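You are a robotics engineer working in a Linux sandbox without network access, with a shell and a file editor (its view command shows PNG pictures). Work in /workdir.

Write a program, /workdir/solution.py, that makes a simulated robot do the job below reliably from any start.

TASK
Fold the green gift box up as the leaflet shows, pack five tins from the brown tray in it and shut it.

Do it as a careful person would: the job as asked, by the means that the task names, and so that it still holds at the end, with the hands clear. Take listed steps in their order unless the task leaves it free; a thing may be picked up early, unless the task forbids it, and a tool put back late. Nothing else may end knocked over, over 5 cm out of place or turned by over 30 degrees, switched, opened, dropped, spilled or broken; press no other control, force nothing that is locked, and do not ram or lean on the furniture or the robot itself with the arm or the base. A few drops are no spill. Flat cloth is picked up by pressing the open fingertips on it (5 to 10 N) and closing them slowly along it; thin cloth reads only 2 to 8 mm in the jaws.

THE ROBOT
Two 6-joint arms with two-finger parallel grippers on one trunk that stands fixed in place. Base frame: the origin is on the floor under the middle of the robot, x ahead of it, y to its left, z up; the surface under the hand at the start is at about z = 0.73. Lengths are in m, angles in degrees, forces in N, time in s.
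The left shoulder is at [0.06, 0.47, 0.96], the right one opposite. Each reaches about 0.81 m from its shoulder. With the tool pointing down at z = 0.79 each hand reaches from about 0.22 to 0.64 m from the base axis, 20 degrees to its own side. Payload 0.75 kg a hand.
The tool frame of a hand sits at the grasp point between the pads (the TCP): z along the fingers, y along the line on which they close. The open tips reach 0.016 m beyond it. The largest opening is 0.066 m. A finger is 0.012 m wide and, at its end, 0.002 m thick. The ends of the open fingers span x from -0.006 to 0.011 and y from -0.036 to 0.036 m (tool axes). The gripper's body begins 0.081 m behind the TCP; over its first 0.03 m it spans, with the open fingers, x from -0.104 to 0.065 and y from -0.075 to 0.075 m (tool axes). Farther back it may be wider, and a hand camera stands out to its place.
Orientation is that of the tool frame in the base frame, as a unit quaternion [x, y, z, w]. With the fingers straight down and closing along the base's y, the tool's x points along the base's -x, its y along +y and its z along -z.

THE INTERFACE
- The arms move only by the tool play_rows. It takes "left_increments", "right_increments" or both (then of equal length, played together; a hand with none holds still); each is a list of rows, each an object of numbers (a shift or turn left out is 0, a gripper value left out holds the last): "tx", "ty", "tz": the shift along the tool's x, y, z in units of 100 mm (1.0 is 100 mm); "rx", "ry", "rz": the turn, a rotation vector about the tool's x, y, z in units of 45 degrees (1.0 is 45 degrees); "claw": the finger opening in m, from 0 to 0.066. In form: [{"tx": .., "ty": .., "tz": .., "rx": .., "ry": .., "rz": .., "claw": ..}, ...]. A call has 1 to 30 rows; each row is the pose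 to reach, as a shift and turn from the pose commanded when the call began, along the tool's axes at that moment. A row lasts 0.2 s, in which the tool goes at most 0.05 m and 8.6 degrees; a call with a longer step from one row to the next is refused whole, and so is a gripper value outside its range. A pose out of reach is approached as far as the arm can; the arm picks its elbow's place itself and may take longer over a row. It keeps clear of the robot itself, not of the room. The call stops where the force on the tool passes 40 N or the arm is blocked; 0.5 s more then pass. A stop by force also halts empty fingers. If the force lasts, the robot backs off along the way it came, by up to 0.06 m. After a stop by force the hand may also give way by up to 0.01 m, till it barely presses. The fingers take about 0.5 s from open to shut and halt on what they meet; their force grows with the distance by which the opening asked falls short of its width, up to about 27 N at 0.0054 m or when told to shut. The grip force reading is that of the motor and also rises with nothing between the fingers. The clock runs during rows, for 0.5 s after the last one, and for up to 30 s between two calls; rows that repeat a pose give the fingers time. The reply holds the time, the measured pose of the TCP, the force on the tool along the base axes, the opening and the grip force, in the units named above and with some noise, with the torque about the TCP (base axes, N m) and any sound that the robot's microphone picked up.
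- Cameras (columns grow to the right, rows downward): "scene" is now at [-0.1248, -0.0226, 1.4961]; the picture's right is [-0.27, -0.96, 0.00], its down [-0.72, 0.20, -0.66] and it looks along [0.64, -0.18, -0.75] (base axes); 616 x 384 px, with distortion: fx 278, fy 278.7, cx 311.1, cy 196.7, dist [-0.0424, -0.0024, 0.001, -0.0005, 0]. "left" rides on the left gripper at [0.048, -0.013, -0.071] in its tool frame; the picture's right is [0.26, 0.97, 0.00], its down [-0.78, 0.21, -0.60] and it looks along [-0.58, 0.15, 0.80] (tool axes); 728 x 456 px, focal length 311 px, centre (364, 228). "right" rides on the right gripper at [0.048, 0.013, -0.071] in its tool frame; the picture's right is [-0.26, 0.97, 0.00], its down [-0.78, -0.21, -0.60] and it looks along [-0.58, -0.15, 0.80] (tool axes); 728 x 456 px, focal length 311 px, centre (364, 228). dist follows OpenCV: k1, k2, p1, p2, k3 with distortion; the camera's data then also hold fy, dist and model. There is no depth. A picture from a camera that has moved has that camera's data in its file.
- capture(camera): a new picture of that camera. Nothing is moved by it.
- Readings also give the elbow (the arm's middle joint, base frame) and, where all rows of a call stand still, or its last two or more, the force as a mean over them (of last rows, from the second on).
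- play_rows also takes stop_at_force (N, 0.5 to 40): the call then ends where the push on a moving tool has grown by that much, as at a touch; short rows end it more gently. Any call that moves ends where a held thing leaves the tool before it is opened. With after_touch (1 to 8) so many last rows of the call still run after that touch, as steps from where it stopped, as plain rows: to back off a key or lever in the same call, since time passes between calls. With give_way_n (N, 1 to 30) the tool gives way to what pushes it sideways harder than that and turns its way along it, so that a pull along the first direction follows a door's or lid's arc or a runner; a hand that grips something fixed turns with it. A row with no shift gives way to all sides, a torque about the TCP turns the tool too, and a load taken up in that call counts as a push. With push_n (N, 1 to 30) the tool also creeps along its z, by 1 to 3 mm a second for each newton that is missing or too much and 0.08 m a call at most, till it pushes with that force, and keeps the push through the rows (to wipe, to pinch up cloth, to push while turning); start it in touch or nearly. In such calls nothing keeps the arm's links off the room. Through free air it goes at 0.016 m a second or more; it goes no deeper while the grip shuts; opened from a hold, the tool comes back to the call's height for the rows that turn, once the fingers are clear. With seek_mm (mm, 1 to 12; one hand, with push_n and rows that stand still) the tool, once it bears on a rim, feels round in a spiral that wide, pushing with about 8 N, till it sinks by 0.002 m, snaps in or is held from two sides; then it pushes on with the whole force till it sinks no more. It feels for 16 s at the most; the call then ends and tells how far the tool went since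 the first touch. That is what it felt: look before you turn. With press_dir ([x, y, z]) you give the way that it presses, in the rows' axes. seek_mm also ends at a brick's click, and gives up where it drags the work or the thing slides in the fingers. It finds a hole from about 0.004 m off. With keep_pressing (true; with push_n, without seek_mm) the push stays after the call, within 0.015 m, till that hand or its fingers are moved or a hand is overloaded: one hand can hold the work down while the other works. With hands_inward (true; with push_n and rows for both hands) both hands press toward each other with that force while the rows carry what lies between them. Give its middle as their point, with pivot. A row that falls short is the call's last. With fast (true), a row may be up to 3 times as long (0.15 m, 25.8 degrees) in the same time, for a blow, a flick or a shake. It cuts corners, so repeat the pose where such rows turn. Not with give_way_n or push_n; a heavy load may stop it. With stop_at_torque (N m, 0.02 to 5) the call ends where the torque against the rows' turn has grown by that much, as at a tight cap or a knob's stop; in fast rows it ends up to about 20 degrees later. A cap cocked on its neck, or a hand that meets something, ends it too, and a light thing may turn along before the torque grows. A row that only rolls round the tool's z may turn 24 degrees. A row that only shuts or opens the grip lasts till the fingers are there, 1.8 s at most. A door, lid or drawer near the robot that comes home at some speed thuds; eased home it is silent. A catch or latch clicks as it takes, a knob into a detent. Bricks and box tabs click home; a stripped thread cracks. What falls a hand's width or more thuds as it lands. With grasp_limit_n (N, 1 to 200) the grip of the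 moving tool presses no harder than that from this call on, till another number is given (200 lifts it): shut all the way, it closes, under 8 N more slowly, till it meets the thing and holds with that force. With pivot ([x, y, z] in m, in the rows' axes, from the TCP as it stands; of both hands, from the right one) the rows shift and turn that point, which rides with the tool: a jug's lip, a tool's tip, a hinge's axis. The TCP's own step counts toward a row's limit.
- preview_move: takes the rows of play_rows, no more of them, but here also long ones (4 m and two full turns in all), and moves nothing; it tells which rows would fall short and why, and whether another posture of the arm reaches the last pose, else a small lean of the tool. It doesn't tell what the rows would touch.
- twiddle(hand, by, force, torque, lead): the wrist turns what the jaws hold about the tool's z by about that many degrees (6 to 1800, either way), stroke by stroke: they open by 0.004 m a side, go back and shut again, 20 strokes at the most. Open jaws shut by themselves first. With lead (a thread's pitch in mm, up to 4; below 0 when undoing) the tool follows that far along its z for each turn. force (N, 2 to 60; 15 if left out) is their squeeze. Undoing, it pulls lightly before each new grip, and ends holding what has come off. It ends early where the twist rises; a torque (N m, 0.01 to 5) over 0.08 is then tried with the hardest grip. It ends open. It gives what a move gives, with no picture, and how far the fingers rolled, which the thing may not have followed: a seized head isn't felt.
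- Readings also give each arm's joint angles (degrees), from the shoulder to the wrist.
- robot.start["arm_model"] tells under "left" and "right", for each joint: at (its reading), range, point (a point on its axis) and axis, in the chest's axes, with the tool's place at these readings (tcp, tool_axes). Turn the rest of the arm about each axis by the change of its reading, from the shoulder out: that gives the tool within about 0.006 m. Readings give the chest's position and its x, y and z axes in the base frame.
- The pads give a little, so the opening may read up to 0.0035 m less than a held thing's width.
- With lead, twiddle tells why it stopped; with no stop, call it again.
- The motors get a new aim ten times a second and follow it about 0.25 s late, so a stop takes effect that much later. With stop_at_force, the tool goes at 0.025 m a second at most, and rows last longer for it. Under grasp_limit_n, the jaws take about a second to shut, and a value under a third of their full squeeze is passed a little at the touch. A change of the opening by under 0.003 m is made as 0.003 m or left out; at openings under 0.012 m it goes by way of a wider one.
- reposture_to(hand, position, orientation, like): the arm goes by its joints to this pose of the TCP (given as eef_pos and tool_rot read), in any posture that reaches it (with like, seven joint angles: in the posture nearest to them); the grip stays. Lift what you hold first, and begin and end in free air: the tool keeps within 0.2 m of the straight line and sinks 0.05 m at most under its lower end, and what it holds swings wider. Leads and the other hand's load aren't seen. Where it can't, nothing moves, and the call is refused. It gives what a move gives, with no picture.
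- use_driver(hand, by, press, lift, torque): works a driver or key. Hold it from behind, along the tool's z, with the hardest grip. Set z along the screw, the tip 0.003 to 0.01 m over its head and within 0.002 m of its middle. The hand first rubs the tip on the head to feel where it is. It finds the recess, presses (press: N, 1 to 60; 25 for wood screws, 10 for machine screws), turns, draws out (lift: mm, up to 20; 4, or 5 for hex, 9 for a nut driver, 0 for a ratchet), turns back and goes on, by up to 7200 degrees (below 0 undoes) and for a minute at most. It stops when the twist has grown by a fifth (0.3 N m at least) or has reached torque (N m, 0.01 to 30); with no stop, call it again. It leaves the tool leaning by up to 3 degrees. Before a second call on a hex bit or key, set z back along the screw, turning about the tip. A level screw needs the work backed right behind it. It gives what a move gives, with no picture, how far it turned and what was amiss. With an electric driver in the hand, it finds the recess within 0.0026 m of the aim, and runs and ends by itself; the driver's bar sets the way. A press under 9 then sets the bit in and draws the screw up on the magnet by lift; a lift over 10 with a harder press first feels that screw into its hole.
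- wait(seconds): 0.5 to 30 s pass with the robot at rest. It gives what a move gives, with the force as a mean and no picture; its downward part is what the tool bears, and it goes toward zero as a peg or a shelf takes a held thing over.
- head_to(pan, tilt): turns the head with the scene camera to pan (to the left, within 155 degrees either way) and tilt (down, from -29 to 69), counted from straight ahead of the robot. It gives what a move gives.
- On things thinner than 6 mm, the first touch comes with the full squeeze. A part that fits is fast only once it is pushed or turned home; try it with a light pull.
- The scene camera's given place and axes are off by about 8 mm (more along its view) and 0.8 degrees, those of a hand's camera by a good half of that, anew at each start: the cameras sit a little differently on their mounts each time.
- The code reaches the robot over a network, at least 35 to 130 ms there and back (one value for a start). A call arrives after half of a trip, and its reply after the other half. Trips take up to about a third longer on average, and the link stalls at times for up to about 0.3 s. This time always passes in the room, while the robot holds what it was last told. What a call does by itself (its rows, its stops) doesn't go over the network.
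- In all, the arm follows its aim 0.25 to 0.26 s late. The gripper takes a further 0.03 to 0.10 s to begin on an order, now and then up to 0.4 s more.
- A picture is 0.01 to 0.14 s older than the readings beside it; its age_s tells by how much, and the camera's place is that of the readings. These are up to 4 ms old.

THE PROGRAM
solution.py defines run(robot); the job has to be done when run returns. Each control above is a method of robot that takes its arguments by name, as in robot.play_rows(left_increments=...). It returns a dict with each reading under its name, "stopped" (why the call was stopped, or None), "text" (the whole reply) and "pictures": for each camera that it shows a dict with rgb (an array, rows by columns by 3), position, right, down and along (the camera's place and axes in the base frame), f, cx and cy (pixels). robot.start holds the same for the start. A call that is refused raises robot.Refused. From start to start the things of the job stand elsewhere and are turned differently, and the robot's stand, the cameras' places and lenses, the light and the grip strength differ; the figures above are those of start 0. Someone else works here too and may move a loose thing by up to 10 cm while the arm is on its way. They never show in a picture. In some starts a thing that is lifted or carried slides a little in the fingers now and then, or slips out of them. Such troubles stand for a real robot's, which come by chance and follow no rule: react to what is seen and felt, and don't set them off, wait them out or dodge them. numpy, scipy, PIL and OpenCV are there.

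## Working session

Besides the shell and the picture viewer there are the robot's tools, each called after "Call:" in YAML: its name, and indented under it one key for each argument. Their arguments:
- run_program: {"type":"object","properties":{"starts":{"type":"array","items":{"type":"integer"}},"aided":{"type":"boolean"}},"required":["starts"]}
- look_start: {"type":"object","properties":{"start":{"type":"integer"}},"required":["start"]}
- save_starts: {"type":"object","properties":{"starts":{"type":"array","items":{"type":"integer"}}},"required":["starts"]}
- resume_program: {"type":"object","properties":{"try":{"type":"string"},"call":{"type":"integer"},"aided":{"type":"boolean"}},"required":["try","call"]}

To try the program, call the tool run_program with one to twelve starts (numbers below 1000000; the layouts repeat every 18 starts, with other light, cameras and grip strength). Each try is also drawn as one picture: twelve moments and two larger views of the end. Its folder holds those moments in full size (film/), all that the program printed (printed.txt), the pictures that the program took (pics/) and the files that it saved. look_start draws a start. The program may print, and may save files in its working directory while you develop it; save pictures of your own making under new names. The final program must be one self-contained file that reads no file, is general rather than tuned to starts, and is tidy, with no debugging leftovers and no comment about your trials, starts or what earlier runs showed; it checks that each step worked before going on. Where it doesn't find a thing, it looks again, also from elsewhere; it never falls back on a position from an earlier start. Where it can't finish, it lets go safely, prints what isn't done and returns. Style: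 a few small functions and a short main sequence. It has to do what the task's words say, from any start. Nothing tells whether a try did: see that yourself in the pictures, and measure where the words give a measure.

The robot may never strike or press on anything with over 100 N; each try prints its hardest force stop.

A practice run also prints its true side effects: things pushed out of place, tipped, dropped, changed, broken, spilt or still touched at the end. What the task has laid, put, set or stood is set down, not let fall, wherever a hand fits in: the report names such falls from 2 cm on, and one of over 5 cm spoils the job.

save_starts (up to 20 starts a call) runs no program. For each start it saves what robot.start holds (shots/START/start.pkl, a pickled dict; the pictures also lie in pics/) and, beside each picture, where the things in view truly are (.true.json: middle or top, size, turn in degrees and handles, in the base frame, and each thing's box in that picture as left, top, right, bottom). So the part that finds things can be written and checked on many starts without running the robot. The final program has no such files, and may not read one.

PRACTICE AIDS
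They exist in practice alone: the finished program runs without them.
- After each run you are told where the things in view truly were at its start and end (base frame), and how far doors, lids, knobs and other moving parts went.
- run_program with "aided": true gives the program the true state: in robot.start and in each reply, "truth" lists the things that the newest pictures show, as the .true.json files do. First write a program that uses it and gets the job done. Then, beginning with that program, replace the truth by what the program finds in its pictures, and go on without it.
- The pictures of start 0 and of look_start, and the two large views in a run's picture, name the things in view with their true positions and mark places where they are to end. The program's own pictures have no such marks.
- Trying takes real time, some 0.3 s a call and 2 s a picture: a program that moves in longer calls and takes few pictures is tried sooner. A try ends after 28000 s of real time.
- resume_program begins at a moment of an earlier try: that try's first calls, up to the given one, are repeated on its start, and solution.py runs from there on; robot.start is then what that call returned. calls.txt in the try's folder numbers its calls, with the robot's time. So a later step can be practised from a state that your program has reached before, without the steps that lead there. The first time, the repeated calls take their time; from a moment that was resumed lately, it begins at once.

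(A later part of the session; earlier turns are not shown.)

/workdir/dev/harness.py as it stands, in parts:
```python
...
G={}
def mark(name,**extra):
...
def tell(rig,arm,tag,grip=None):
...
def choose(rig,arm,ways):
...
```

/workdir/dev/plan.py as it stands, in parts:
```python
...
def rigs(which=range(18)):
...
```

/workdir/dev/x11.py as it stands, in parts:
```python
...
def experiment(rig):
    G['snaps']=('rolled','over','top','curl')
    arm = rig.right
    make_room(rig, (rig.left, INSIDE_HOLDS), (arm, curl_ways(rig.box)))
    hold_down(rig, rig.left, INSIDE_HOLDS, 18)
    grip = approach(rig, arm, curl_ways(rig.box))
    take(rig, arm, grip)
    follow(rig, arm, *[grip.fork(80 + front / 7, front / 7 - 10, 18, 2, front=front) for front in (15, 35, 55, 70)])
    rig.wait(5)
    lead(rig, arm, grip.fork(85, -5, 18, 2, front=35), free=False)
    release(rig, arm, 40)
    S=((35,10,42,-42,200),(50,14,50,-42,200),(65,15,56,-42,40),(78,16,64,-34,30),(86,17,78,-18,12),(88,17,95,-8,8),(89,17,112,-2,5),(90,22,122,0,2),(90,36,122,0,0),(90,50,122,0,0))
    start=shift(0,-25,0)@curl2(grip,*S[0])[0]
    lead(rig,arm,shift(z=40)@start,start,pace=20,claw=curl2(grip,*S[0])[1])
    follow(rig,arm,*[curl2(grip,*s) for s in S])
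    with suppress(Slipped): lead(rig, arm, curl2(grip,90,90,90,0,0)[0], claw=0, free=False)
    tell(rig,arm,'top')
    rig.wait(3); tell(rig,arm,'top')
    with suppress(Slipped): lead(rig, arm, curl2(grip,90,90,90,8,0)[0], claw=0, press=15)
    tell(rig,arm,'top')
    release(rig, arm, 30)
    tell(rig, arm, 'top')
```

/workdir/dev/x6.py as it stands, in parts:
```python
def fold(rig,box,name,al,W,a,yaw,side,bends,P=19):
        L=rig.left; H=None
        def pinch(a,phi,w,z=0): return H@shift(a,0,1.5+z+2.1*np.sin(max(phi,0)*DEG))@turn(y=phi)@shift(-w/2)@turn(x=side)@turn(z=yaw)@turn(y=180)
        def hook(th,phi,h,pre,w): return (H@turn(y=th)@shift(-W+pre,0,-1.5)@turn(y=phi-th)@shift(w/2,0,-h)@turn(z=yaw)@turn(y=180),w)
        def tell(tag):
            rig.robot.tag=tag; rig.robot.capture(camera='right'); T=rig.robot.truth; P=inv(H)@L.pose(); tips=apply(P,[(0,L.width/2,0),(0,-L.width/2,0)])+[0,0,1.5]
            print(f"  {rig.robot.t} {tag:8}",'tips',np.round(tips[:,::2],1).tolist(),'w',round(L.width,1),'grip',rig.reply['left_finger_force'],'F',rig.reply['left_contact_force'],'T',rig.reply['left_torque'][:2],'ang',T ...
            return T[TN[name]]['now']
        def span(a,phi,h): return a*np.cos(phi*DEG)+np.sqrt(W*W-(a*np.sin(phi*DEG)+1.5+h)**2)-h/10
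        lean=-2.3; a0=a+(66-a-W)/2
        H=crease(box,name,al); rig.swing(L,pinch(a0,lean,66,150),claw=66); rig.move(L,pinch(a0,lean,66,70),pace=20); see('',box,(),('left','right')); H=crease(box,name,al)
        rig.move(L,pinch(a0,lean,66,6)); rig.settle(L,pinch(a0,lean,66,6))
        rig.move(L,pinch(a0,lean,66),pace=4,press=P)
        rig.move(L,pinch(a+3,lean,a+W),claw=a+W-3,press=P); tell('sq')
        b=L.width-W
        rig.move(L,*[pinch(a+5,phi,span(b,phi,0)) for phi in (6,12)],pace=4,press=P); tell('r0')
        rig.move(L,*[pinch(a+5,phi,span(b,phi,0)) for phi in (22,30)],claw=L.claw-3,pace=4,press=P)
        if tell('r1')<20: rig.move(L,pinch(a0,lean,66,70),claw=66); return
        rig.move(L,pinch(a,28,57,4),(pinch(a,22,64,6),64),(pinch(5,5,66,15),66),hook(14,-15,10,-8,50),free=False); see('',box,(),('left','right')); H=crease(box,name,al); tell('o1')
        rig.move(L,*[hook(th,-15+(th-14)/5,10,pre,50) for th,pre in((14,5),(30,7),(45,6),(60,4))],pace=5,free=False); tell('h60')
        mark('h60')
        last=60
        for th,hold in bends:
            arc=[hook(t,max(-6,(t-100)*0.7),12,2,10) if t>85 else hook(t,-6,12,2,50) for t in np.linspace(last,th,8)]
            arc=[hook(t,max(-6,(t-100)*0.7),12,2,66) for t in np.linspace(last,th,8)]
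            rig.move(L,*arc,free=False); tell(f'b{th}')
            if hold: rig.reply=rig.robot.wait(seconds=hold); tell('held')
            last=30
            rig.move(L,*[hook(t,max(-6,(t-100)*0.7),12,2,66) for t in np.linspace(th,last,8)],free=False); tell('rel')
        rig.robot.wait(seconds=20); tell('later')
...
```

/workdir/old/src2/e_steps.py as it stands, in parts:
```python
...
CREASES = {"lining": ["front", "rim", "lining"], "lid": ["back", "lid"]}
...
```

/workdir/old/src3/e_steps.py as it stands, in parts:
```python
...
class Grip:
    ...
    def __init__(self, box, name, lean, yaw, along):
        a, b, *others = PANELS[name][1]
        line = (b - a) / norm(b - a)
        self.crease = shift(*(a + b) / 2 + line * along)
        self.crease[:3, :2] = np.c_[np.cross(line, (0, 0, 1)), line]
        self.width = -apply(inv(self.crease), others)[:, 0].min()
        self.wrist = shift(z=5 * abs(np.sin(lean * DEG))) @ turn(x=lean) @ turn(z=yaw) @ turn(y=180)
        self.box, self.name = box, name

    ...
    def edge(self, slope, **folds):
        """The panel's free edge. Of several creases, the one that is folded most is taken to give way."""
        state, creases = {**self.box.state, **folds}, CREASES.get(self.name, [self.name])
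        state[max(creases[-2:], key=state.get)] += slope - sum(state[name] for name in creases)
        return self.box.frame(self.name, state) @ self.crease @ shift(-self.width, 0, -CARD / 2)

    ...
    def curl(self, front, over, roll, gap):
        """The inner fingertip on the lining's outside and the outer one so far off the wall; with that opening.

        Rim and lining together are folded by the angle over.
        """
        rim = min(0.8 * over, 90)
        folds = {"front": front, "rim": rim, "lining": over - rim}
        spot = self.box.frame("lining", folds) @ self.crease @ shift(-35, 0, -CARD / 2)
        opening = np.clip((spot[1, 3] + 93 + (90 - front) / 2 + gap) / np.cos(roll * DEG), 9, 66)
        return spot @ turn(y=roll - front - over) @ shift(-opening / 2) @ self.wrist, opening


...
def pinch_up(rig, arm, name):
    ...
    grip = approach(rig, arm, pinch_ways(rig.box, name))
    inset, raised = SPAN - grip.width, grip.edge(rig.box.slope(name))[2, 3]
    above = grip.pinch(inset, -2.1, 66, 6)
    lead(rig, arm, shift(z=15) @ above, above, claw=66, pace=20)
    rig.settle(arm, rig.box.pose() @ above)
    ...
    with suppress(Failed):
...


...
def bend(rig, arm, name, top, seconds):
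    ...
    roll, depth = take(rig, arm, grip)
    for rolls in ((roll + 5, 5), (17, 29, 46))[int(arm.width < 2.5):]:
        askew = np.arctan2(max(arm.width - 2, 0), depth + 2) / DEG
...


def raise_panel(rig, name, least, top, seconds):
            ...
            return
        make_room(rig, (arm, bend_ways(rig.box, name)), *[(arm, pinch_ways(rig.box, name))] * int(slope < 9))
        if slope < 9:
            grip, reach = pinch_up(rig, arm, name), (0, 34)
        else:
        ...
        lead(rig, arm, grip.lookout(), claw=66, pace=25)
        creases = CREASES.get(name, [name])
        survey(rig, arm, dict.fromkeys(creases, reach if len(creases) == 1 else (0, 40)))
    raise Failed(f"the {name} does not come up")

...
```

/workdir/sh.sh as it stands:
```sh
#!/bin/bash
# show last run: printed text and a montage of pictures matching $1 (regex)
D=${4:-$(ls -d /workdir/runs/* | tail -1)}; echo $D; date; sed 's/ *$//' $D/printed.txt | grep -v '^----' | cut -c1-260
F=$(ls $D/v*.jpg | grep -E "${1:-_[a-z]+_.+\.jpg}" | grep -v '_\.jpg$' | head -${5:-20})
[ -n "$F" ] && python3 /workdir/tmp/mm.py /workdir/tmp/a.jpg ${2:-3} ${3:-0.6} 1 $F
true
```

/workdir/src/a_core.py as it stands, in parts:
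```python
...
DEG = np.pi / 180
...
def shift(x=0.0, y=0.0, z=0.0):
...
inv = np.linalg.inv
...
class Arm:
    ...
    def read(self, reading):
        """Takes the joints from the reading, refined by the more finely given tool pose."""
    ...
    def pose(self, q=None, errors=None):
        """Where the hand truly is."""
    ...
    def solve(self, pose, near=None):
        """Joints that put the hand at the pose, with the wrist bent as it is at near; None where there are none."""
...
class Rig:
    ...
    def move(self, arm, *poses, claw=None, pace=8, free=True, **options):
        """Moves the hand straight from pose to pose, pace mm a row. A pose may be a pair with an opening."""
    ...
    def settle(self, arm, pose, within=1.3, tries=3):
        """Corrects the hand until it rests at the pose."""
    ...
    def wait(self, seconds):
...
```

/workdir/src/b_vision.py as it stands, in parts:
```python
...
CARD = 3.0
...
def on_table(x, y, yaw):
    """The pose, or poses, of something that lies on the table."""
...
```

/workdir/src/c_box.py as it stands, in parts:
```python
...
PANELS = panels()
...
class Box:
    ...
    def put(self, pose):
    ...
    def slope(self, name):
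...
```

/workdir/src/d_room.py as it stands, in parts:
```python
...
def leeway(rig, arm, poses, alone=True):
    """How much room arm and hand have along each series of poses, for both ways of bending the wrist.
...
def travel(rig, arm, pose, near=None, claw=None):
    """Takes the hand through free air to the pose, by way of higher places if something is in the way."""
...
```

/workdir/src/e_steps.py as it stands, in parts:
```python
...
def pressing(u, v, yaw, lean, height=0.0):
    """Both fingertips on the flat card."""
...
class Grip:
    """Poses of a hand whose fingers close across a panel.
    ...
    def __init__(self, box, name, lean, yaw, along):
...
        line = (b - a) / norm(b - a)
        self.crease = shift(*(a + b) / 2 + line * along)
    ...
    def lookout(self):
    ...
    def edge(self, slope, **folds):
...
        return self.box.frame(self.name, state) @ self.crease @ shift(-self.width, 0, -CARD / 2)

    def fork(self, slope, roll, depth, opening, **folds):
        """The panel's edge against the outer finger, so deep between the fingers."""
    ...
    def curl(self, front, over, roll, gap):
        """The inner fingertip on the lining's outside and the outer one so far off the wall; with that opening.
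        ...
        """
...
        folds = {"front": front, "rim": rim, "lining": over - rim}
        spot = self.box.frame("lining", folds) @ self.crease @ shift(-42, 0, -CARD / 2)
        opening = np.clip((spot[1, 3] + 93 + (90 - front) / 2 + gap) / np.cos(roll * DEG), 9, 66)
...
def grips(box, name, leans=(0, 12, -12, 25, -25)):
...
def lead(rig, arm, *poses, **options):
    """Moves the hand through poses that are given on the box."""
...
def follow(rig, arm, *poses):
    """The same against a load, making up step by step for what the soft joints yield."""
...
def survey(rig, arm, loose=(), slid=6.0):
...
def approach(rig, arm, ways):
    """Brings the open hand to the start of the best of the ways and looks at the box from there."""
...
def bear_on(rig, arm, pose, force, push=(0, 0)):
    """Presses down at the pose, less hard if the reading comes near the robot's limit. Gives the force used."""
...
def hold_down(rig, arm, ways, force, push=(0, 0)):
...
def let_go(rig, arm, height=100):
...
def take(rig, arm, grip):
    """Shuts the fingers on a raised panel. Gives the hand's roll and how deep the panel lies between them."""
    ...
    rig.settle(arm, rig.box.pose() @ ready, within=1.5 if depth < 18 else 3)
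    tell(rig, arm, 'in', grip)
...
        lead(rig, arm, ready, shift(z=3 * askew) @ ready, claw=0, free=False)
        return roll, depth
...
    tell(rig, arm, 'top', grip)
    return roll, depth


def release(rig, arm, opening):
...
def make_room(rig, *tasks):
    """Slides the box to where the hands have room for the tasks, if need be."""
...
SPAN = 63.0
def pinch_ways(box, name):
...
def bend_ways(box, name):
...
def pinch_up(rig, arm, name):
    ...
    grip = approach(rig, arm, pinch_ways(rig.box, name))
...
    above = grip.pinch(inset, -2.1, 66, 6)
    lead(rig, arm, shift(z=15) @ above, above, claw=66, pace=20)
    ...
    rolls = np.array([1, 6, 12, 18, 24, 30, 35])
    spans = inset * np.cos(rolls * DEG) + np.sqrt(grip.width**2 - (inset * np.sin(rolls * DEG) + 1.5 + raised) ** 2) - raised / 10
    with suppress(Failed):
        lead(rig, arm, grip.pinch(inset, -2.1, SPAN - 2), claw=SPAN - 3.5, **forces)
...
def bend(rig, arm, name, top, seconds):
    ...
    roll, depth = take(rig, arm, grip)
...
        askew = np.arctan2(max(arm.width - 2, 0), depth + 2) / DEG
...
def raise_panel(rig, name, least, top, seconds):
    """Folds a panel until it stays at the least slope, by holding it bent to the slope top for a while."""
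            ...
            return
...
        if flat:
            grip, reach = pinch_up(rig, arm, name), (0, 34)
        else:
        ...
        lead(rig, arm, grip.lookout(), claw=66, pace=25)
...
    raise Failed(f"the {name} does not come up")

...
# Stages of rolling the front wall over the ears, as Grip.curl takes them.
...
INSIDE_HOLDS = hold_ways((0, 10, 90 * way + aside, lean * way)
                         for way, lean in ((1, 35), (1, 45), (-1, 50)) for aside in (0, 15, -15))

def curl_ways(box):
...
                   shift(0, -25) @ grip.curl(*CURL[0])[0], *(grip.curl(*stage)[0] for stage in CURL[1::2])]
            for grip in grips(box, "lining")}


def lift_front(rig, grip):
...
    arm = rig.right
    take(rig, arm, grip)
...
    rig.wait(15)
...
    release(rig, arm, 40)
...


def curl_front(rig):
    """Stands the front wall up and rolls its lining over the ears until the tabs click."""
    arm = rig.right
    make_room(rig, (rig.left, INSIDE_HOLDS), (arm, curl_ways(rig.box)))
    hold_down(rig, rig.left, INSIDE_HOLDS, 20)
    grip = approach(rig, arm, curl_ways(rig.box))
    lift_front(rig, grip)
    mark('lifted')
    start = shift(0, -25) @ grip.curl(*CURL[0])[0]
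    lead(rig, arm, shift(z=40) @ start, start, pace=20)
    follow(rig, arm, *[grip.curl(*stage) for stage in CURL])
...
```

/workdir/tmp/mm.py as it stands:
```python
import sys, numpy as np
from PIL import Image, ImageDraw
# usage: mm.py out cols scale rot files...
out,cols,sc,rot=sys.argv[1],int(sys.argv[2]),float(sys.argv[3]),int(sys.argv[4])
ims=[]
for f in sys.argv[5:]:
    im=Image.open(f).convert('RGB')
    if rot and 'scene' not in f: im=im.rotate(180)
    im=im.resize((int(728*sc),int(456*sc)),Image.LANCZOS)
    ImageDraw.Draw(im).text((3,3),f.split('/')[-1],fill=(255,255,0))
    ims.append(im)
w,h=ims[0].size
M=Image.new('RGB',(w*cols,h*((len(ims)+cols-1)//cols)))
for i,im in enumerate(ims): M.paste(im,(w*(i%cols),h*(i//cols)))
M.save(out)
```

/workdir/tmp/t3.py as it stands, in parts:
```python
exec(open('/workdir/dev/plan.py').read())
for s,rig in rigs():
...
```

```bash
cd /workdir && ./sh.sh 'top' 4 0.5 | tail -n +15
```

```text
MARK held call 315 t 554.3
  320 down   [[-52.4, 2.8], [-14.8, 16.5]] w 40.0 g 0.1 F [2 3 5]
  322 top    [[-47.0, 3.0], [-8.0, 17.1]] w 41.5 g 3.6 F [  4 -15   9]
  324 top    [[44.3, 68.6], [81.6, 82.6]] w 40.0 g 0.0 F [ 1  1 -6]
 330 see [358.1 103.3  32. ] err [-2.9 -1.7 -0. ] mis [0.3 0.2] front=0/0
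  335 down   [[-52.5, 2.9], [-15.1, 16.5]] w 39.8 g 0.1 F [-3 -2  6]
  337 top    [[-47.5, 2.8], [-8.6, 16.7]] w 41.3 g 4.3 F [  0 -17  10]
  339 top    [[38.3, 72.1], [75.7, 86.1]] w 40.0 g 0.0 F [ 0 -1 -6]
 345 see [349.3 117.8  29.1] err [-3.7 -1.2  0.1] mis [0.4 0.3] front=1/-0
  350 down   [[-54.4, 2.7], [-16.8, 16.3]] w 40.0 g 0.1 F [-5 -4  5]
  352 top    [[-39.0, 2.9], [-0.2, 16.7]] w 41.2 g 3.9 F [  0 -15   6]
  354 top    [[25.4, 77.0], [63.0, 91.1]] w 40.3 g 0.9 F [ 2 -1 -8] front=52 rim=9 lining=8
 360 see [343.8 132.   26.4] err [-3.2 -2.   0.4] mis [0.7 0.3] front=30/29
  365 down   [[-46.9, 44.6], [3.7, 87.0]] w 66.0 g 0.1 F [-2 -2  4]
  367 top    [[-21.9, 41.2], [28.6, 83.6]] w 66.0 g 0.0 F [-6 -8  4]
  369 top    [[63.6, 94.9], [94.6, 120.7]] w 40.4 g 0.6 F [ -4 -12   4] front=91 rim=7 lining=6 nfe=91 ffe=91
 375 see [343.9 132.4  26.4] err [-3.1 -1.6  0.4] mis [0.3 0.3] front=52/51
MARK lifted call 375 t 651.2
  377 f[0. 0. 0.] [-13, -151, 78, 2, -3, 2] w 66.0 g 0.0 F [-5 -7  5]

  379 f[-0.  0. -1.] [-14, -122, 89, 0, -3, -1] w 65.9 g 0.0 F [ 1 -2 -7]
             front=73
  381 f[ 0.  1. -1.] [-12, -89, 94, 2, -4, 0] w 65.8 g 0.1 F [ -6 -10   4]
  382 f[-0.  2. -1.] [-12, -88, 94, 3, -3, 0] w 65.8 g 0.1 F [-4 -7  4]
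             front=91 rim=6 lining=5 nfe=92 ffe=91
  384 f[-1.  1. -0.] [-13, -75, 91, 2, -3, 2] w 65.8 g 0.1 F [ -5 -11   5]
             front=94 rim=12 lining=10 nfe=109 ffe=106
  386 f[-1.  2. -1.] [-13, -64, 84, 2, 0, 3] w 65.9 g 0.0 F [ -4 -11   6]
             front=94 rim=26 lining=13 nfe=113 ffe=108
  388 f[-1.  2. -2.] [-16, -60, 76, -1, 5, 2] w 66.0 g 0.1 F [ 2 -2 -1]
  389 f[-1.  1. -3.] [-16, -60, 77, -1, 5, 2] w 66.0 g 0.1 F [-1 -2  1]
  390 f[-1. -0. -3.] [-16, -60, 77, -1, 4, 2] w 66.0 g 0.0 F [1 2 1]
             front=94 rim=40 lining=13 nfe=109 ffe=105
  392 f[-1. -1. -4.] [-16, -61, 66, -2, 0, 2] w 54.7 g 0.7 F [ -6 -12  10]
             front=93 rim=51 lining=18 nfe=106 ffe=107
  394 f[ 0.  1. -5.] [-16, -60, 60, -1, 0, 8] w 48.4 g 0.0 F [-11 -20  19]
  395 f[  2.   4. -10.] [-16, -60, 59, -1, 0, 7] w 48.4 g 0.1 F [ -9 -16  20]
  396 f[  4.   7. -10.] [-13, -58, 59, 2, 2, 7] w 48.6 g 0.0 F [ -7 -12  14]
             front=92 rim=41 lining=48 ns=81 nfe=105 fs=81 ffe=107
  398 f[  4.   7. -10.] [-11, -56, 57, 5, 5, 17] w 41.3 g 0.1 F [-12 -24  22]
  399 f[  5.   8. -10.] [-8, -54, 57, 8, 7, 16] w 41.8 g 0.1 F [-5 -6 19]
  400 f[  4.   6. -10.] [-8, -54, 56, 8, 7, 16] w 42.5 g 0.5 F [-5 -9 15]
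             front=92 rim=41 lining=53 ns=82 nfe=105 fs=83 ffe=106
  402 f[  3.   4. -10.] [-8, -56, 53, 8, 7, 23] w 35.6 g 6.7 F [-10 -17  24]
  403 f[  3.   5. -10.] [-8, -56, 52, 8, 7, 22] w 35.4 g 6.6 F [-10 -18  24]
  404 f[  3.   5. -10.] [-7, -57, 51, 8, 6, 21] w 35.3 g 6.2 F [ -8 -12  23]
             front=91 rim=29 lining=76 ns=84 nfe=101 fs=84 ffe=102
  406 f[  4.   5. -10.] [-8, -70, 24, 7, 0, 2] w 23.8 g 1.3 F [2 5 7]
  407 f[ 1.  2. -9.] [-13, -69, 20, 2, 1, -2] w 23.9 g 1.8 F [2 3 6]
             front=89 rim=48 lining=110 ns=87 nfe=90 fs=87 ffe=90
  410 f[-0.  0. -7.] [-17, -81, 13, -2, -3, -7] w 14.5 g 2.1 F [ 7 15 -3]
  411 f[-0.  0. -5.] [-18, -81, 12, -3, -3, -7] w 14.5 g 2.2 F [ 7 16 -4]
             front=90 rim=52 lining=120 ns=88 nfe=90 fs=88 ffe=90
  414 top    [-18, -85, 13, -3, -2, -6] w 8.2 g 30.5 F [ 7 16 -7] front=91 rim=58 lining=122 ns=88 nfe=90 fs=88 ffe=90
  416 top    [-28, -76, 52, 5, -2, 7] w 31.1 g 0.1 F [ 6  9 -5] front=84 rim=33 lining=83 ns=84 nfe=89 fs=84 ffe=89
MARK curl call 416 t 685.2
                                                                                                                                                                                                                                                                    
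```

```bash
cd /workdir && cp -r src old/src3 && python3 - <<'E'
p='src/e_steps.py'; s=open(p).read()
s=s.replace('''        a, b, *others = PANELS[name][1]
        line''','''        self.hinge = "rim" if name == "lining" else name
        (a, b), others = PANELS[self.hinge][1][:2], PANELS[name][1]
        line''')
s=s.replace('''        """The panel's free edge. Of several creases, the one that is folded most is taken to give way."""
        state, creases = {**self.box.state, **folds}, CREASES.get(self.name, [self.name])
        state[max(creases[-2:], key=state.get)] += slope - sum(state[name] for name in creases)
''','''        """The panel's free edge."""
        state = {**self.box.state, **folds}
        state[self.hinge] += slope - sum(state[name] for name in CREASES.get(self.name, [self.name]))
''')
s=s.replace("rim = min(0.8 * over, 90)","rim = min(over - 10, 85)").replace("shift(-35, 0, -CARD / 2)","shift(-42, 0, -CARD / 2)")
s=s.replace('''    lead(rig, arm, ready, shift(z=3 * askew) @ ready, claw=0, free=False)
    return roll, depth
''','''    if grip.name == "lining":
        # Rising as the fingers shut leaves the fold to the rim's crease.
        for left in np.linspace(opening, 0, 6):
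            stages.append((grip.fork(roll + 90 - np.arctan2(left, depth) / DEG, roll, depth - 2, left), max(left - 5, 0)))
    lead(rig, arm, *stages, free=False)
    tell(rig, arm, 'top', grip)
    return roll, depth
''').replace('''    tell(rig, arm, 'in', grip)
''','''    tell(rig, arm, 'in', grip)
    stages = [(ready, opening - 3)]
    if grip.name != "lining":
        lead(rig, arm, ready, shift(z=3 * askew) @ ready, claw=0, free=False)
        return roll, depth
''')
s=s.replace('''    inset, raised = SPAN - grip.width, grip.edge(rig.box.slope(name))[2, 3]
''','''    raised = grip.edge(rig.box.slope(name))[2, 3]
    inset = SPAN + raised / 10 - np.sqrt(grip.width**2 - raised**2)
''').replace("+ 1.5 + raised) ** 2)\n","+ 1.5 + raised) ** 2) - raised / 10\n")
s=s.replace('''    for rolls in ((roll + 5, 5), (17, 29, 46))[int(arm.width < 2.5):]:''','''    depth -= 4 * (name == "lining")
    for rolls in ((roll + 5, 5), np.linspace(5, min(top - 90, 46), 4)[1:])[int(arm.width < 2.5):]:''')
s=s.replace('''        make_room(rig, (arm, bend_ways(rig.box, name)), *[(arm, pinch_ways(rig.box, name))] * int(slope < 9))
        if slope < 9:
''','''        flat = slope < (16 if name == "lining" else 9)
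        make_room(rig, (arm, bend_ways(rig.box, name)), *[(arm, pinch_ways(rig.box, name))] * int(flat))
        if flat:
''').replace('''        creases = CREASES.get(name, [name])
        survey(rig, arm, dict.fromkeys(creases, reach if len(creases) == 1 else (0, 40)))
''','''        survey(rig, arm, {grip.hinge: reach})
''')
a=s.index("CURL = ("); b=s.index("INSIDE_HOLDS =")
s=s[:a]+'''CURL = ((50, 42, -42, 100), (62, 52, -42, 60), (74, 62, -42, 40), (82, 73, -34, 25), (85, 88, -22, 14),
        (85, 106, -11, 9), (85, 124, -3, 5), (87, 142, 0, 2), (90, 158, 0, 0), (90, 172, 0, 0))
'''+s[b:]
a=s.index("def curl_ways"); b=s.index("    start = shift(0, -25) @ grip.curl(*CURL[0])[0]\n    lead")
s=s[:a]+'''def curl_ways(box):
    return {grip: [grip.lookout(), grip.fork(77, -13, 18, 2), grip.fork(95, 5, 18, 2, front=85),
                   shift(0, -25) @ grip.curl(*CURL[0])[0], *(grip.curl(*stage)[0] for stage in CURL[1::2])]
            for grip in grips(box, "lining")}


def lift_front(rig, grip):
    """Breaks the front wall's crease by lifting the wall by its lining."""
    arm = rig.right
    take(rig, arm, grip)
    follow(rig, arm, *[grip.fork(80 + front / 6, front / 6 - 10, 18, 2, front=front) for front in (15, 35, 55, 72, 85)])
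    rig.wait(15)
    lead(rig, arm, grip.fork(90, 0, 18, 2, front=50), free=False)
    release(rig, arm, 40)
    rig.box.state.update(front=48, rim=38)
    survey(rig, arm, {"front": (0, 60), "rim": (10, 70)})


def curl_front(rig):
    """Stands the front wall up and rolls its lining over the ears until the tabs click."""
    arm = rig.right
    make_room(rig, (rig.left, INSIDE_HOLDS), (arm, curl_ways(rig.box)))
    hold_down(rig, rig.left, INSIDE_HOLDS, 20)
    grip = approach(rig, arm, curl_ways(rig.box))
    lift_front(rig, grip)
    mark('lifted')
'''+s[b:]
open(p,'w').write(s)
E
cat > dev/x10.py <<'E'
def experiment(rig):
    G['snaps']=('rolled','over','top','curl','roll')
    raise_panel(rig,'lining',42,112,0); mark('lining')
    curl_front(rig); mark('curl')
E
python3 mk.py x10 28 ears
```

```text
resume 028_start15 295
```

Call:
resume_program:
  try: "028_start15"
  call: 295
  aided: true

```text
start 15: the program ran to its end; ended at 689 s after 144 calls; force stops 0; side effects: tea box is still touched; tea box inner is still touched; picture: runs/039_start15/film.png
truly, at the start (base frame, m): green gift box middle [0.392, 0.157, 0.731], turned -4.0 degrees; tin middle [0.371, -0.242, 0.749], turned 58.0 degrees; green gift box inside top [0.392, 0.159, 0.733], turned -4.0 degrees; tin middle [0.374, -0.171, 0.749], turned 83.0 degrees; tin middle [0.435, -0.209, 0.749], turned 33.0 degrees; tin middle [0.311, -0.203, 0.749], turned 108.0 degrees; tin middle [0.432, -0.281, 0.749], turned 8.0 degrees; brown tray middle [0.388, -0.216, 0.737], turned 58.0 degrees; green gift box front wall middle [0.383, 0.041, 0.731], turned to -0.0 degrees (shut 90.0, open 0.0); green gift box wall top middle [0.381, 0.012, 0.731], turned to -0.0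 degrees (shut 90.0, open 0.0); green gift box left front ear middle [0.272, 0.048, 0.731], turned to -0.0 degrees (shut 90.0, open 0.0); green gift box inner wall middle [0.379, -0.015, 0.731], turned to 0.0 degrees (shut 90.0, open 0.0); green gift box left side middle [0.28, 0.165, 0.731], turned to 0.0 degrees (shut 90.0, open 0.0); green gift box right front ear middle [0.495, 0.032, 0.731], turned to -0.0 degrees (shut 90.0, open 0.0); green gift box right side middle [0.503, 0.149, 0.731], turned to 0.0 degrees (shut 90.0, open 0.0); green gift box back wall middle [0.4, 0.274, 0.731], turned to -0.0 degrees (shut 90.0, open 0.0)
truly, at the end (base frame, m): green gift box middle [0.39, 0.068, 0.731], turned 32.0 degrees; tin middle [0.371, -0.242, 0.749], turned 58.0 degrees; green gift box inside top [0.389, 0.07, 0.733], turned 32.0 degrees; tin middle [0.374, -0.171, 0.749], turned 83.0 degrees; tin middle [0.435, -0.209, 0.749], turned 33.0 degrees; tin middle [0.311, -0.203, 0.749], turned 108.0 degrees; tin middle [0.432, -0.281, 0.749], turned 8.0 degrees; green gift box inner wall middle [0.434, -0.003, 0.788], turned to 78.9 degrees (shut 90.0, open 0.0); green gift box wall top middle [0.447, -0.024, 0.782], turned to 25.3 degrees (shut 90.0, open 0.0); green gift box front wall middle [0.442, -0.017, 0.755], turned to 69.2 degrees (shut 90.0, open 0.0); green gift box left front ear middle [0.385, -0.041, 0.76], turned to 85.5 degrees (shut 90.0, open 0.0); green gift box right side middle [0.467, 0.116, 0.756], turned to 80.6 degrees (shut 90.0, open 0.0); green gift box right back ear middle [0.395, 0.18, 0.761], turned to 82.9 degrees (shut 90.0, open 0.0); green gift box left side middle [0.313, 0.021, 0.756], turned to 82.2 degrees (shut 90.0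, open 0.0); green gift box back wall middle [0.328, 0.168, 0.731], turned to 0.0 degrees (shut 90.0, open 0.0); green gift box left back ear middle [0.288, 0.114, 0.76], turned to 83.0 degrees (shut 90.0, open 0.0)
truly, parts that move: green gift box front wall turns from 90 (shut) to 0 (open) degrees: -0 at the start, -0.1 to 91 on the way, 69.2 at the end; green gift box wall top turns from 90 (shut) to 0 (open) degrees: -0 at the start, -2 to 52.1 on the way, 25.3 at the end; green gift box left front ear turns from 90 (shut) to 0 (open) degrees: -0 at the start, -0 to 93.1 on the way, 85.5 at the end; green gift box inner wall turns from 90 (shut) to 0 (open) degrees: 0 at the start, -0.1 to 123.8 on the way, 78.9 at the end; green gift box left side turns from 90 (shut) to 0 (open) degrees: 0 at the start, 0 to 87.4 on the way, 82.2 at the end; green gift box right front ear turns from 90 (shut) to 0 (open) degrees: -0 at the start, -0 to 93 on the way, 85 at the end; green gift box right side turns from 90 (shut) to 0 (open) degrees: 0 at the start, 0 to 87.4 on the way, 80.6 at the end; green gift box back wall turns from 90 (shut) to 0 (open) degrees: -0 at the start, -0.7 to 2.4 on the way, 0 at the end
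                                                                                                                                                                                                                                                                                                                                                                                                                                                                                                                                                                                                                                                                                                                                                                                                                                                                                                                                                                                                                                                                                                                                                                                                                                                                                                                                                                                                                                                                                                                                                                                                                                                                                                                                                                                                                                                                                                                                                                                                                                                                                                                                                                                                                                                                                                                                                                                                                                                                                                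                                                                                                  .
```

```bash
cd /workdir && ./sh.sh 'top' 4 0.5
```

```text
/workdir/runs/039_start15
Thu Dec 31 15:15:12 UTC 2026
 choose left 5  room 9.0 [  0.  61. -61.]
 298 see [316.2 227.3   6.8] err [-4.8 -2.7  0.8] mis [0.8 0.2]
  303 bear8  [15, -132, 3, 0, 1, 0] w 66.0 g 0.1 F [ 1 -1 14]
  304 bear18 [15, -132, 3, 0, 1, 0] w 66.0 g 0.2 F [-5  8 20]
  305 bear23 [15, -132, 3, 0, 1, 0] w 66.0 g 0.1 F [-1  1 27]
  306 sq     [[-51.2, 0.4], [12.2, 3.0]] w 63.5 g 11.9 F [  5 -15  18]
  308 rolled [[-32.2, 31.9], [10.5, 3.7]] w 51.2 g 0.2 F [-2 -6 23] lining=4 fs=87 ffe=93
 312 see [315.1 248.2   5.3] err [-4.9 -2.8  0.3] mis [2.  0.2] rim=4/0 lining=0/4
 choose left 10  room 12.0 [ -9.  66. -53.]
 315 see [315.5 248.2   5.2] err [-4.5 -2.8  0.2] mis [0.2 0.2] rim=3/0 lining=0/4
  318 bear8  [-15, -132, 4, 0, 1, 0] w 65.8 g 0.2 F [-2  3 11]
  319 bear20 [-15, -132, 4, 0, 1, 0] w 65.6 g 0.0 F [ 0 -1 23]
  320 bear24 [-15, -132, 4, 0, 1, 0] w 65.6 g 0.0 F [-3  7 28]
  321 sq     [[-52.0, 1.3], [10.4, 3.6]] w 62.5 g 8.4 F [  7 -16  18]
  323 rolled [[-34.2, 34.9], [11.0, 4.2]] w 54.6 g 2.5 F [  6 -11  23] rim=14 lining=32
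 327 see [315.1 262.    4.3] err [-4.9 -3.   0.3] mis [0.2 0.2] rim=10/0 lining=0/11
      CHEAT [315.  261.6   4.2]
 choose left 10  room 14.0 [ -9.  65. -51.]
  334 bear8  [-14, -130, 4, 0, 1, 0] w 66.0 g 0.0 F [-1  3 13]
  335 bear18 [-14, -130, 4, 1, 1, 0] w 66.0 g 0.0 F [ 2 -1 22]
  336 bear23 [-14, -130, 3, 1, 1, 0] w 66.0 g 0.0 F [ 1  0 30]
  337 sq     [[-51.4, 1.1], [12.3, 3.4]] w 63.7 g 12.5 F [  7 -18  20]
  339 rolled [[-31.8, 34.5], [13.5, 4.2]] w 54.5 g 3.4 F [  6 -12  20] rim=10 lining=46
 343 see [315.1 273.1   3.3] err [-4.9 -2.9  0.3] mis [0.2 0.2] rim=7/-0 lining=10/18
      CHEAT [314.6 272.    3.2]
 choose left 3  room 12.0 [  0.  56. -56.]
  346 in     [[-54.3, 0.8], [-7.3, 7.5]] w 47.5 g 0.1 F [ 0 -1  3]
  348 top    [[-11.3, 44.6], [-7.9, 45.1]] w 3.4 g 12.0 F [ 4 -7 -4] front=9 rim=12 lining=53
  351 roll   [[6.6, 46.9], [9.7, 45.6]] w 3.4 g 12.0 F [ 6 -7 -5] front=10 rim=12 lining=82
 356 see [311.3 300.2   3.3] err [-5.7 -3.8  0.3] mis [1.8 0.2] rim=22/1 lining=19/41
      CHEAT [311.2 299.6   3.4]
MARK lining call 358 t 593.2
SLIDE [311.2 299.6   3.4] -> [390.   69.5  32.5]
 choose left 8  room 20.0 [-16.  47.  89.]
 361 see [311.8 300.1   3.4] err [-5.2 -3.9  0.4] mis [0.2 0.2]
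  362 in     [[-9.9, 31.1], [6.8, 34.0]] w 16.9 g 0.1 F [3 0 4]
 368 see [385.3  67.9  31.6] err [-1.7 -2.1  0.6] mis [0.2 0.6]
 choose left 8 (0, 10, -105, -50) room 12.0 [ 80. -25. -56.]
 371 see [385.4  67.2  31.6] err [-1.6 -2.8  0.6] mis [1.2 0.7]
  373 bear8  [-10, 12, 8, 0, 0, 1] w 20.2 g 0.0 F [-4  3 16]
  374 bear16 [-9, 12, 8, 1, -1, 1] w 20.2 g 0.0 F [-1  2 20]
  375 bear20 [-7, 11, 7, 3, -1, 1] w 20.2 g 0.0 F [-2  2 27]
 choose right 28  room 10.0 [-15.  37.  32.]
 378 see [384.7  68.6  31.7] err [-2.3 -1.4  0.7] mis [0.8 0.9]
  379 in     [[-42.9, 15.8], [-13.6, 22.5]] w 30.0 g 0.0 F [-8 -6  5]
  381 top    [[-11.9, 37.2], [-10.0, 37.7]] w 1.9 g 31.7 F [ 0  1 -9] front=12 lining=58
  382 f[0. 0. 0.] [-15, -146, 49, 0, 1, -2] w 1.9 g 31.2 F [  2   4 -11]
             front=23 lining=53
  384 f[-0. -1.  1.] [-17, -136, 62, -2, 1, -5] w 1.9 g 31.3 F [  4   6 -13]
  385 f[-1. -1.  4.] [-17, -134, 64, -2, 3, -3] w 1.9 g 31.1 F [  7   9 -13]
             front=42
  387 f[-1. -2.  5.] [-19, -120, 75, -4, 2, -4] w 1.9 g 31.4 F [ -4  -3 -13]
  388 f[-0. -2.  7.] [-19, -119, 77, -4, 4, -3] w 1.9 g 31.3 F [ -6  -2 -11]
  389 f[ 1. -2.  8.] [-19, -119, 77, -4, 4, -3] w 1.9 g 30.6 F [ -6  -3 -12]
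             front=61 rim=0 lining=27
  391 f[ 2. -1.  8.] [-14, -114, 86, 1, -6, 0] w 1.9 g 30.8 F [-13 -13 -12]
  392 f[ 2. -0.  8.] [-14, -112, 87, 1, -5, 0] w 1.9 g 31.2 F [-8 -6 -9]
             front=67 rim=-0 lining=23
  394 f[1. 0. 8.] [-13, -103, 90, 2, -8, 1] w 1.9 g 30.7 F [-11 -17  -9]
  395 f[1. 2. 7.] [-13, -100, 89, 2, -5, 1] w 1.9 g 31.3 F [-12 -18 -10]
  396 f[1. 2. 7.] [-13, -99, 89, 2, -3, 1] w 1.9 g 31.0 F [ -6 -10  -9]
             front=81 rim=-2 lining=14 nfe=88 ffe=87
 402 see [389.1  67.8  32.9] err [ 0.1 -0.2  0.9] mis [1.3 0.9] front=38/47 rim=9/-0 lining=35/30 far side=83/79
      CHEAT [386.4  67.2  32.2]
MARK lifted call 404 t 658.3
  406 f[0. 0. 0.] [-13, -129, 85, 2, -2, 2] w 65.6 g 0.0 F [-1 -3  1]
             front=54 lining=36
  408 f[-1. -0. -1.] [-15, -103, 86, 0, -1, 0] w 65.6 g 0.1 F [ 2  0 -6]
             front=70 rim=2 lining=41
  410 f[-0.  0. -1.] [-14, -79, 83, 1, -1, 1] w 65.6 g 0.0 F [-6 -8  6]
             front=82 rim=5 lining=50 nfe=88 ffe=87
  412 f[-1.  0. -1.] [-14, -63, 74, 1, 0, 1] w 65.8 g 0.1 F [ 0 -1 -4]
             front=91 rim=7 lining=59 nfe=92 ffe=91
  414 f[-1. -0. -1.] [-13, -58, 63, 1, -2, 2] w 58.8 g 0.1 F [-6 -9  4]
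             front=91 rim=11 lining=75 nfe=93 ffe=92
  416 f[-1.  0. -2.] [-13, -57, 57, 2, -2, 7] w 50.5 g 0.1 F [ -8 -15  13]
  417 f[ 0.  2. -6.] [-12, -56, 55, 3, -1, 5] w 50.5 g 0.0 F [ 0 -4 12]
  418 f[ 0.  3. -9.] [-12, -57, 53, 3, -2, 4] w 50.4 g 0.0 F [ 3 -1 11]
             front=91 rim=11 lining=91 nfe=92 ffe=92
  420 f[  0.   3. -10.] [-12, -57, 49, 3, 1, 10] w 42.1 g 0.1 F [ -5 -13  18]
  421 f[  1.   4. -10.] [-12, -56, 47, 3, 2, 8] w 42.2 g 0.1 F [ -3 -10  14]
  422 f[  1.   5. -10.] [-12, -55, 45, 3, 3, 6] w 42.4 g 0.1 F [-1 -5 12]
             front=91 rim=14 lining=102 ns=82 nfe=91 fs=82 ffe=91
  424 f[  1.   4. -10.] [-13, -57, 40, 3, 5, 11] w 36.2 g 7.9 F [ -6 -13  18]
  425 f[  2.   5. -10.] [-12, -58, 38, 3, 4, 9] w 35.8 g 5.8 F [-2 -5 18]
  426 f[  3.   5. -10.] [-12, -59, 36, 4, 4, 7] w 34.6 g 7.3 F [-2 -4 15]
             front=91 rim=16 lining=113 ns=84 nfe=91 fs=84 ffe=91
  428 f[  2.   4. -10.] [-10, -66, 35, 5, 2, 13] w 26.9 g 26.6 F [-7 -6 23]
  429 f[  3.   5. -10.] [-10, -67, 34, 5, 2, 12] w 26.0 g 14.8 F [ -8 -12  20]
  430 f[  3.   6. -10.] [-10, -68, 33, 5, 1, 10] w 25.0 g 12.1 F [ -9 -14  18]
             front=90 rim=25 lining=118 ns=85 nfe=91 fs=85 ffe=91
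  432 f[  3.   6. -10.] [-9, -76, 30, 6, 1, 10] w 17.2 g 14.6 F [-5 -9 18]
  433 f[  2.   5. -10.] [-8, -77, 28, 7, 1, 8] w 16.4 g 6.9 F [ -4 -10  14]
  434 f[  1.   4. -10.] [-9, -77, 28, 7, 0, 8] w 16.0 g 6.5 F [ 2 -1 13]
             front=90 rim=41 lining=123 ns=87 nfe=90 fs=87 ffe=90
  437 top    [-8, -83, 27, 7, 0, 8] w 9.4 g 23.7 F [ 8 11 -6] front=91 rim=52 lining=124 ns=87 nfe=90 fs=87 ffe=90
  439 top    [-19, -73, 63, 5, 0, 4] w 30.1 g 0.1 F [ 9 11 -6] front=69 rim=25 lining=79 ns=82
MARK curl call 439 t 689.1
                                                                                                                                                                                                                                                                    
```

```bash
cd /workdir && cp old/src3/e_steps.py src/e_steps.py && python3 - <<'E'
s=open('dev/x11.py').read()
a=s.index("    rig.wait(3); tell")
s=s[:a]+'''    L=rig.left
    off=(inv(rig.box.pose())@arm.pose())[1,3]+88.4; print('off',off)
    rig.box.put(rig.box.pose()@shift(y=off)); rig.box.state.update(front=90,rim=60,lining=120)
    let_go(rig,L,70)
    ways={sp:[shift(0,25)@pressing(*sp,80),pressing(*sp,48)] for sp in [(u,-84.5,90*w,l*w) for l in (20,30,10) for u in (55,-55) for w in (1,-1)]}
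    spot,j=choose(rig,L,ways); travel(rig,L,rig.box.pose()@ways[spot][0],j,claw=3)
    lead(rig,L,pressing(*spot,70),pressing(*spot,58)); rig.settle(L,rig.box.pose()@pressing(*spot,58))
    tell(rig,L,'top')
    mark('crest')
    bear_on(rig,L,pressing(*spot,48),20); tell(rig,L,'top')
    for lim,press in ((8,0),(8,12),(200,12),(5,12),(200,0)):
        with suppress(Slipped): rig.move(arm,shift(z=-1)@arm.pose(),shift(z=-2)@arm.pose(),press=press,free=False,grasp_limit_n=lim)
        tell(rig,arm,'top')
    let_go(rig,L,40); tell(rig,L,'top')
    release(rig, arm, 30)
    tell(rig, arm, 'top')
'''
s=s.replace("G['snaps']=('rolled','over','top','curl')","G['snaps']=('top',)")
open('dev/x11.py','w').write(s)
E
python3 mk.py x11 28 lining
```

```text
resume 028_start15 340
```

Call:
resume_program:
  try: "028_start15"
  call: 340
  aided: true

```text
start 15: the program ran to its end; ended at 667 s after 52 calls; force stops 0; side effects: tea box front is still touched; tea box inner is still touched; picture: runs/040_start15/film.png
truly, at the start (base frame, m): green gift box middle [0.392, 0.157, 0.731], turned -4.0 degrees; tin middle [0.371, -0.242, 0.749], turned 58.0 degrees; green gift box inside top [0.392, 0.159, 0.733], turned -4.0 degrees; tin middle [0.374, -0.171, 0.749], turned 83.0 degrees; tin middle [0.435, -0.209, 0.749], turned 33.0 degrees; tin middle [0.311, -0.203, 0.749], turned 108.0 degrees; tin middle [0.432, -0.281, 0.749], turned 8.0 degrees; brown tray middle [0.388, -0.216, 0.737], turned 58.0 degrees; green gift box front wall middle [0.383, 0.041, 0.731], turned to -0.0 degrees (shut 90.0, open 0.0); green gift box wall top middle [0.381, 0.012, 0.731], turned to -0.0 degrees (shut 90.0, open 0.0); green gift box left front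 ear middle [0.272, 0.048, 0.731], turned to -0.0 degrees (shut 90.0, open 0.0); green gift box inner wall middle [0.379, -0.015, 0.731], turned to 0.0 degrees (shut 90.0, open 0.0); green gift box left side middle [0.28, 0.165, 0.731], turned to 0.0 degrees (shut 90.0, open 0.0); green gift box right front ear middle [0.495, 0.032, 0.731], turned to -0.0 degrees (shut 90.0, open 0.0); green gift box right side middle [0.503, 0.149, 0.731], turned to 0.0 degrees (shut 90.0, open 0.0); green gift box back wall middle [0.4, 0.274, 0.731], turned to -0.0 degrees (shut 90.0, open 0.0)
truly, at the end (base frame, m): green gift box middle [0.388, 0.081, 0.732], turned 35.0 degrees; tin middle [0.371, -0.242, 0.749], turned 58.0 degrees; green gift box inside top [0.387, 0.083, 0.733], turned 35.0 degrees; tin middle [0.374, -0.171, 0.749], turned 83.0 degrees; tin middle [0.435, -0.209, 0.749], turned 33.0 degrees; tin middle [0.311, -0.203, 0.749], turned 108.0 degrees; tin middle [0.432, -0.281, 0.749], turned 8.0 degrees; green gift box inner wall middle [0.436, 0.011, 0.76], turned to 120.8 degrees (shut 90.0, open 0.0); green gift box front wall middle [0.44, 0.006, 0.757], turned to 90.5 degrees (shut 90.0, open 0.0); green gift box wall top middle [0.438, 0.009, 0.783], turned to 58.5 degrees (shut 90.0, open 0.0); green gift box left front ear middle [0.39, -0.025, 0.758], turned to 90.0 degrees (shut 90.0, open 0.0); green gift box right front ear middle [0.486, 0.042, 0.758], turned to 90.0 degrees (shut 90.0, open 0.0); green gift box right side middle [0.46, 0.131, 0.757], turned to 87.7 degrees (shut 90.0, open 0.0); green gift box left side middle [0.316, 0.031, 0.757], turned to 87.7 degrees (shut 90.0, open 0.0); green gift box right back ear middle [0.384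, 0.19, 0.758], turned to 83.2 degrees (shut 90.0, open 0.0); green gift box left back ear middle [0.286, 0.122, 0.758], turned to 83.3 degrees (shut 90.0, open 0.0)
truly, parts that move: green gift box front wall turns from 90 (shut) to 0 (open) degrees: -0 at the start, -0 to 91.6 on the way, 90.5 at the end; green gift box wall top turns from 90 (shut) to 0 (open) degrees: -0 at the start, -0 to 58.5 on the way, 58.5 at the end; green gift box left front ear turns from 90 (shut) to 0 (open) degrees: -0 at the start, -0 to 96.3 on the way, 90 at the end; green gift box inner wall turns from 90 (shut) to 0 (open) degrees: 0 at the start, 0 to 123.1 on the way, 120.8 at the end; green gift box left side turns from 90 (shut) to 0 (open) degrees: 0 at the start, 0 to 87.7 on the way, 87.7 at the end; green gift box right front ear turns from 90 (shut) to 0 (open) degrees: -0 at the start, -0 to 103.5 on the way, 90 at the end; green gift box right side turns from 90 (shut) to 0 (open) degrees: 0 at the start, 0 to 87.7 on the way, 87.7 at the end; green gift box back wall turns from 90 (shut) to 0 (open) degrees: -0 at the start, -0 to 0.3 on the way, 0 at the end
                                                                                                                                                                                                                                                                                                                                                                                                                                                                                                                                                                                                                                                                                                                                                                                                                                                                                                                                                                                                                                                                                                                                                                                                                                                                 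                                                                                                                                                                                                                                                                                                                                                                                                                                                                                                                                                                                                                                                                                                                                                                                                                                                                                                                                                                                                                                                                                                                                                                                                                                                                                                                                 .
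```

```bash
cd /workdir && ./sh.sh 'top' 4 0.5 | grep -v ' f\[' | grep -v '^$' | tail -n +12
```

```text
 choose right 28  room 10.0 [-12.  38.  26.]
 359 see [382.   78.7  34.4] err [-3.  -1.3  0.4] mis [0.3 0.8]
  363 in     [[-26.9, 24.6], [-3.3, 30.0]] w 24.2 g 0.0 F [ 2  2 -6]
  391 top    [-11, -85, 21, 4, -1, 4] w 8.2 g 26.2 F [-1 -1  9] front=91 rim=57 lining=122 ns=88 nfe=90 fs=88 ffe=90
off -1.0099505847831267
EXC run:1288 > experiment:1361 > choose:1331 > choose:766 <run_path>.Failed: the left hand has no room
                                                                                                                                                                                                                                                                    
```

```bash
cd /workdir && cat > tmp/t5.py <<'E'
exec(open('/workdir/dev/plan.py').read())
for s,rig in rigs([15]):
    B=rig.box; L,R=rig.arms; B.put(on_table(382,78,34))
    for yaw in (90,-90):
      for lean in (25,-25):
        g=Grip(B,'lining',lean,yaw,0); P=B.pose()@g.curl(90,180,0,0)[0]; q=R.solve(P)
        if q is None: continue
        R.q=q; R.width=9; print('right',lean,yaw,(inv(B.pose())@P)[:3,[0,2]].T.round(1).tolist())
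        for w,l in product((1,-1),(15,30)):
            print('  ',w,l,[ (u,round(leeway(rig,L,B.pose()@np.array([pressing(u,-84.5,90*w,l*w,70),pressing(u,-84.5,90*w,l*w,48)]),False)[0].max())) for u in (-120,-90,50,70,90,110,130)])
E
python3 tmp/t5.py
```

```text
right -25 90 [[0.9, 0.0, 0.4], [0.4, 0.0, -0.9]]
   1 15 [(-120, -31), (-90, -42), (50, -5), (70, -3), (90, 0), (110, 2), (130, 4)]
   1 30 [(-120, -21), (-90, -42), (50, 4), (70, 7), (90, 11), (110, 14), (130, 12)]
   -1 15 [(-120, -35), (-90, -54), (50, -2), (70, -4), (90, 4), (110, 5), (130, 3)]
   -1 30 [(-120, -42), (-90, -60), (50, 11), (70, 13), (90, 14), (110, 13), (130, 12)]
right -25 -90 [[-0.9, -0.0, -0.4], [0.4, 0.0, -0.9]]
   1 15 [(-120, -26), (-90, -42), (50, -26), (70, -14), (90, -13), (110, -6), (130, 4)]
   1 30 [(-120, -21), (-90, -42), (50, -27), (70, -8), (90, 11), (110, 14), (130, 12)]
   -1 15 [(-120, -35), (-90, -54), (50, -26), (70, -25), (90, -24), (110, -15), (130, 0)]
   -1 30 [(-120, -42), (-90, -60), (50, -18), (70, -4), (90, 1), (110, 6), (130, 12)]
```

```bash
cd /workdir && sed -i 's/for l in (20,30,10) for u in (55,-55)/for l in (22,30,36) for u in (55,70,-55)/; s/^def experiment(rig):/STATIONS["lining"]=(35,)\ndef experiment(rig):/' dev/x11.py && python3 mk.py x11 28 lining
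```

```text
resume 028_start15 340
```

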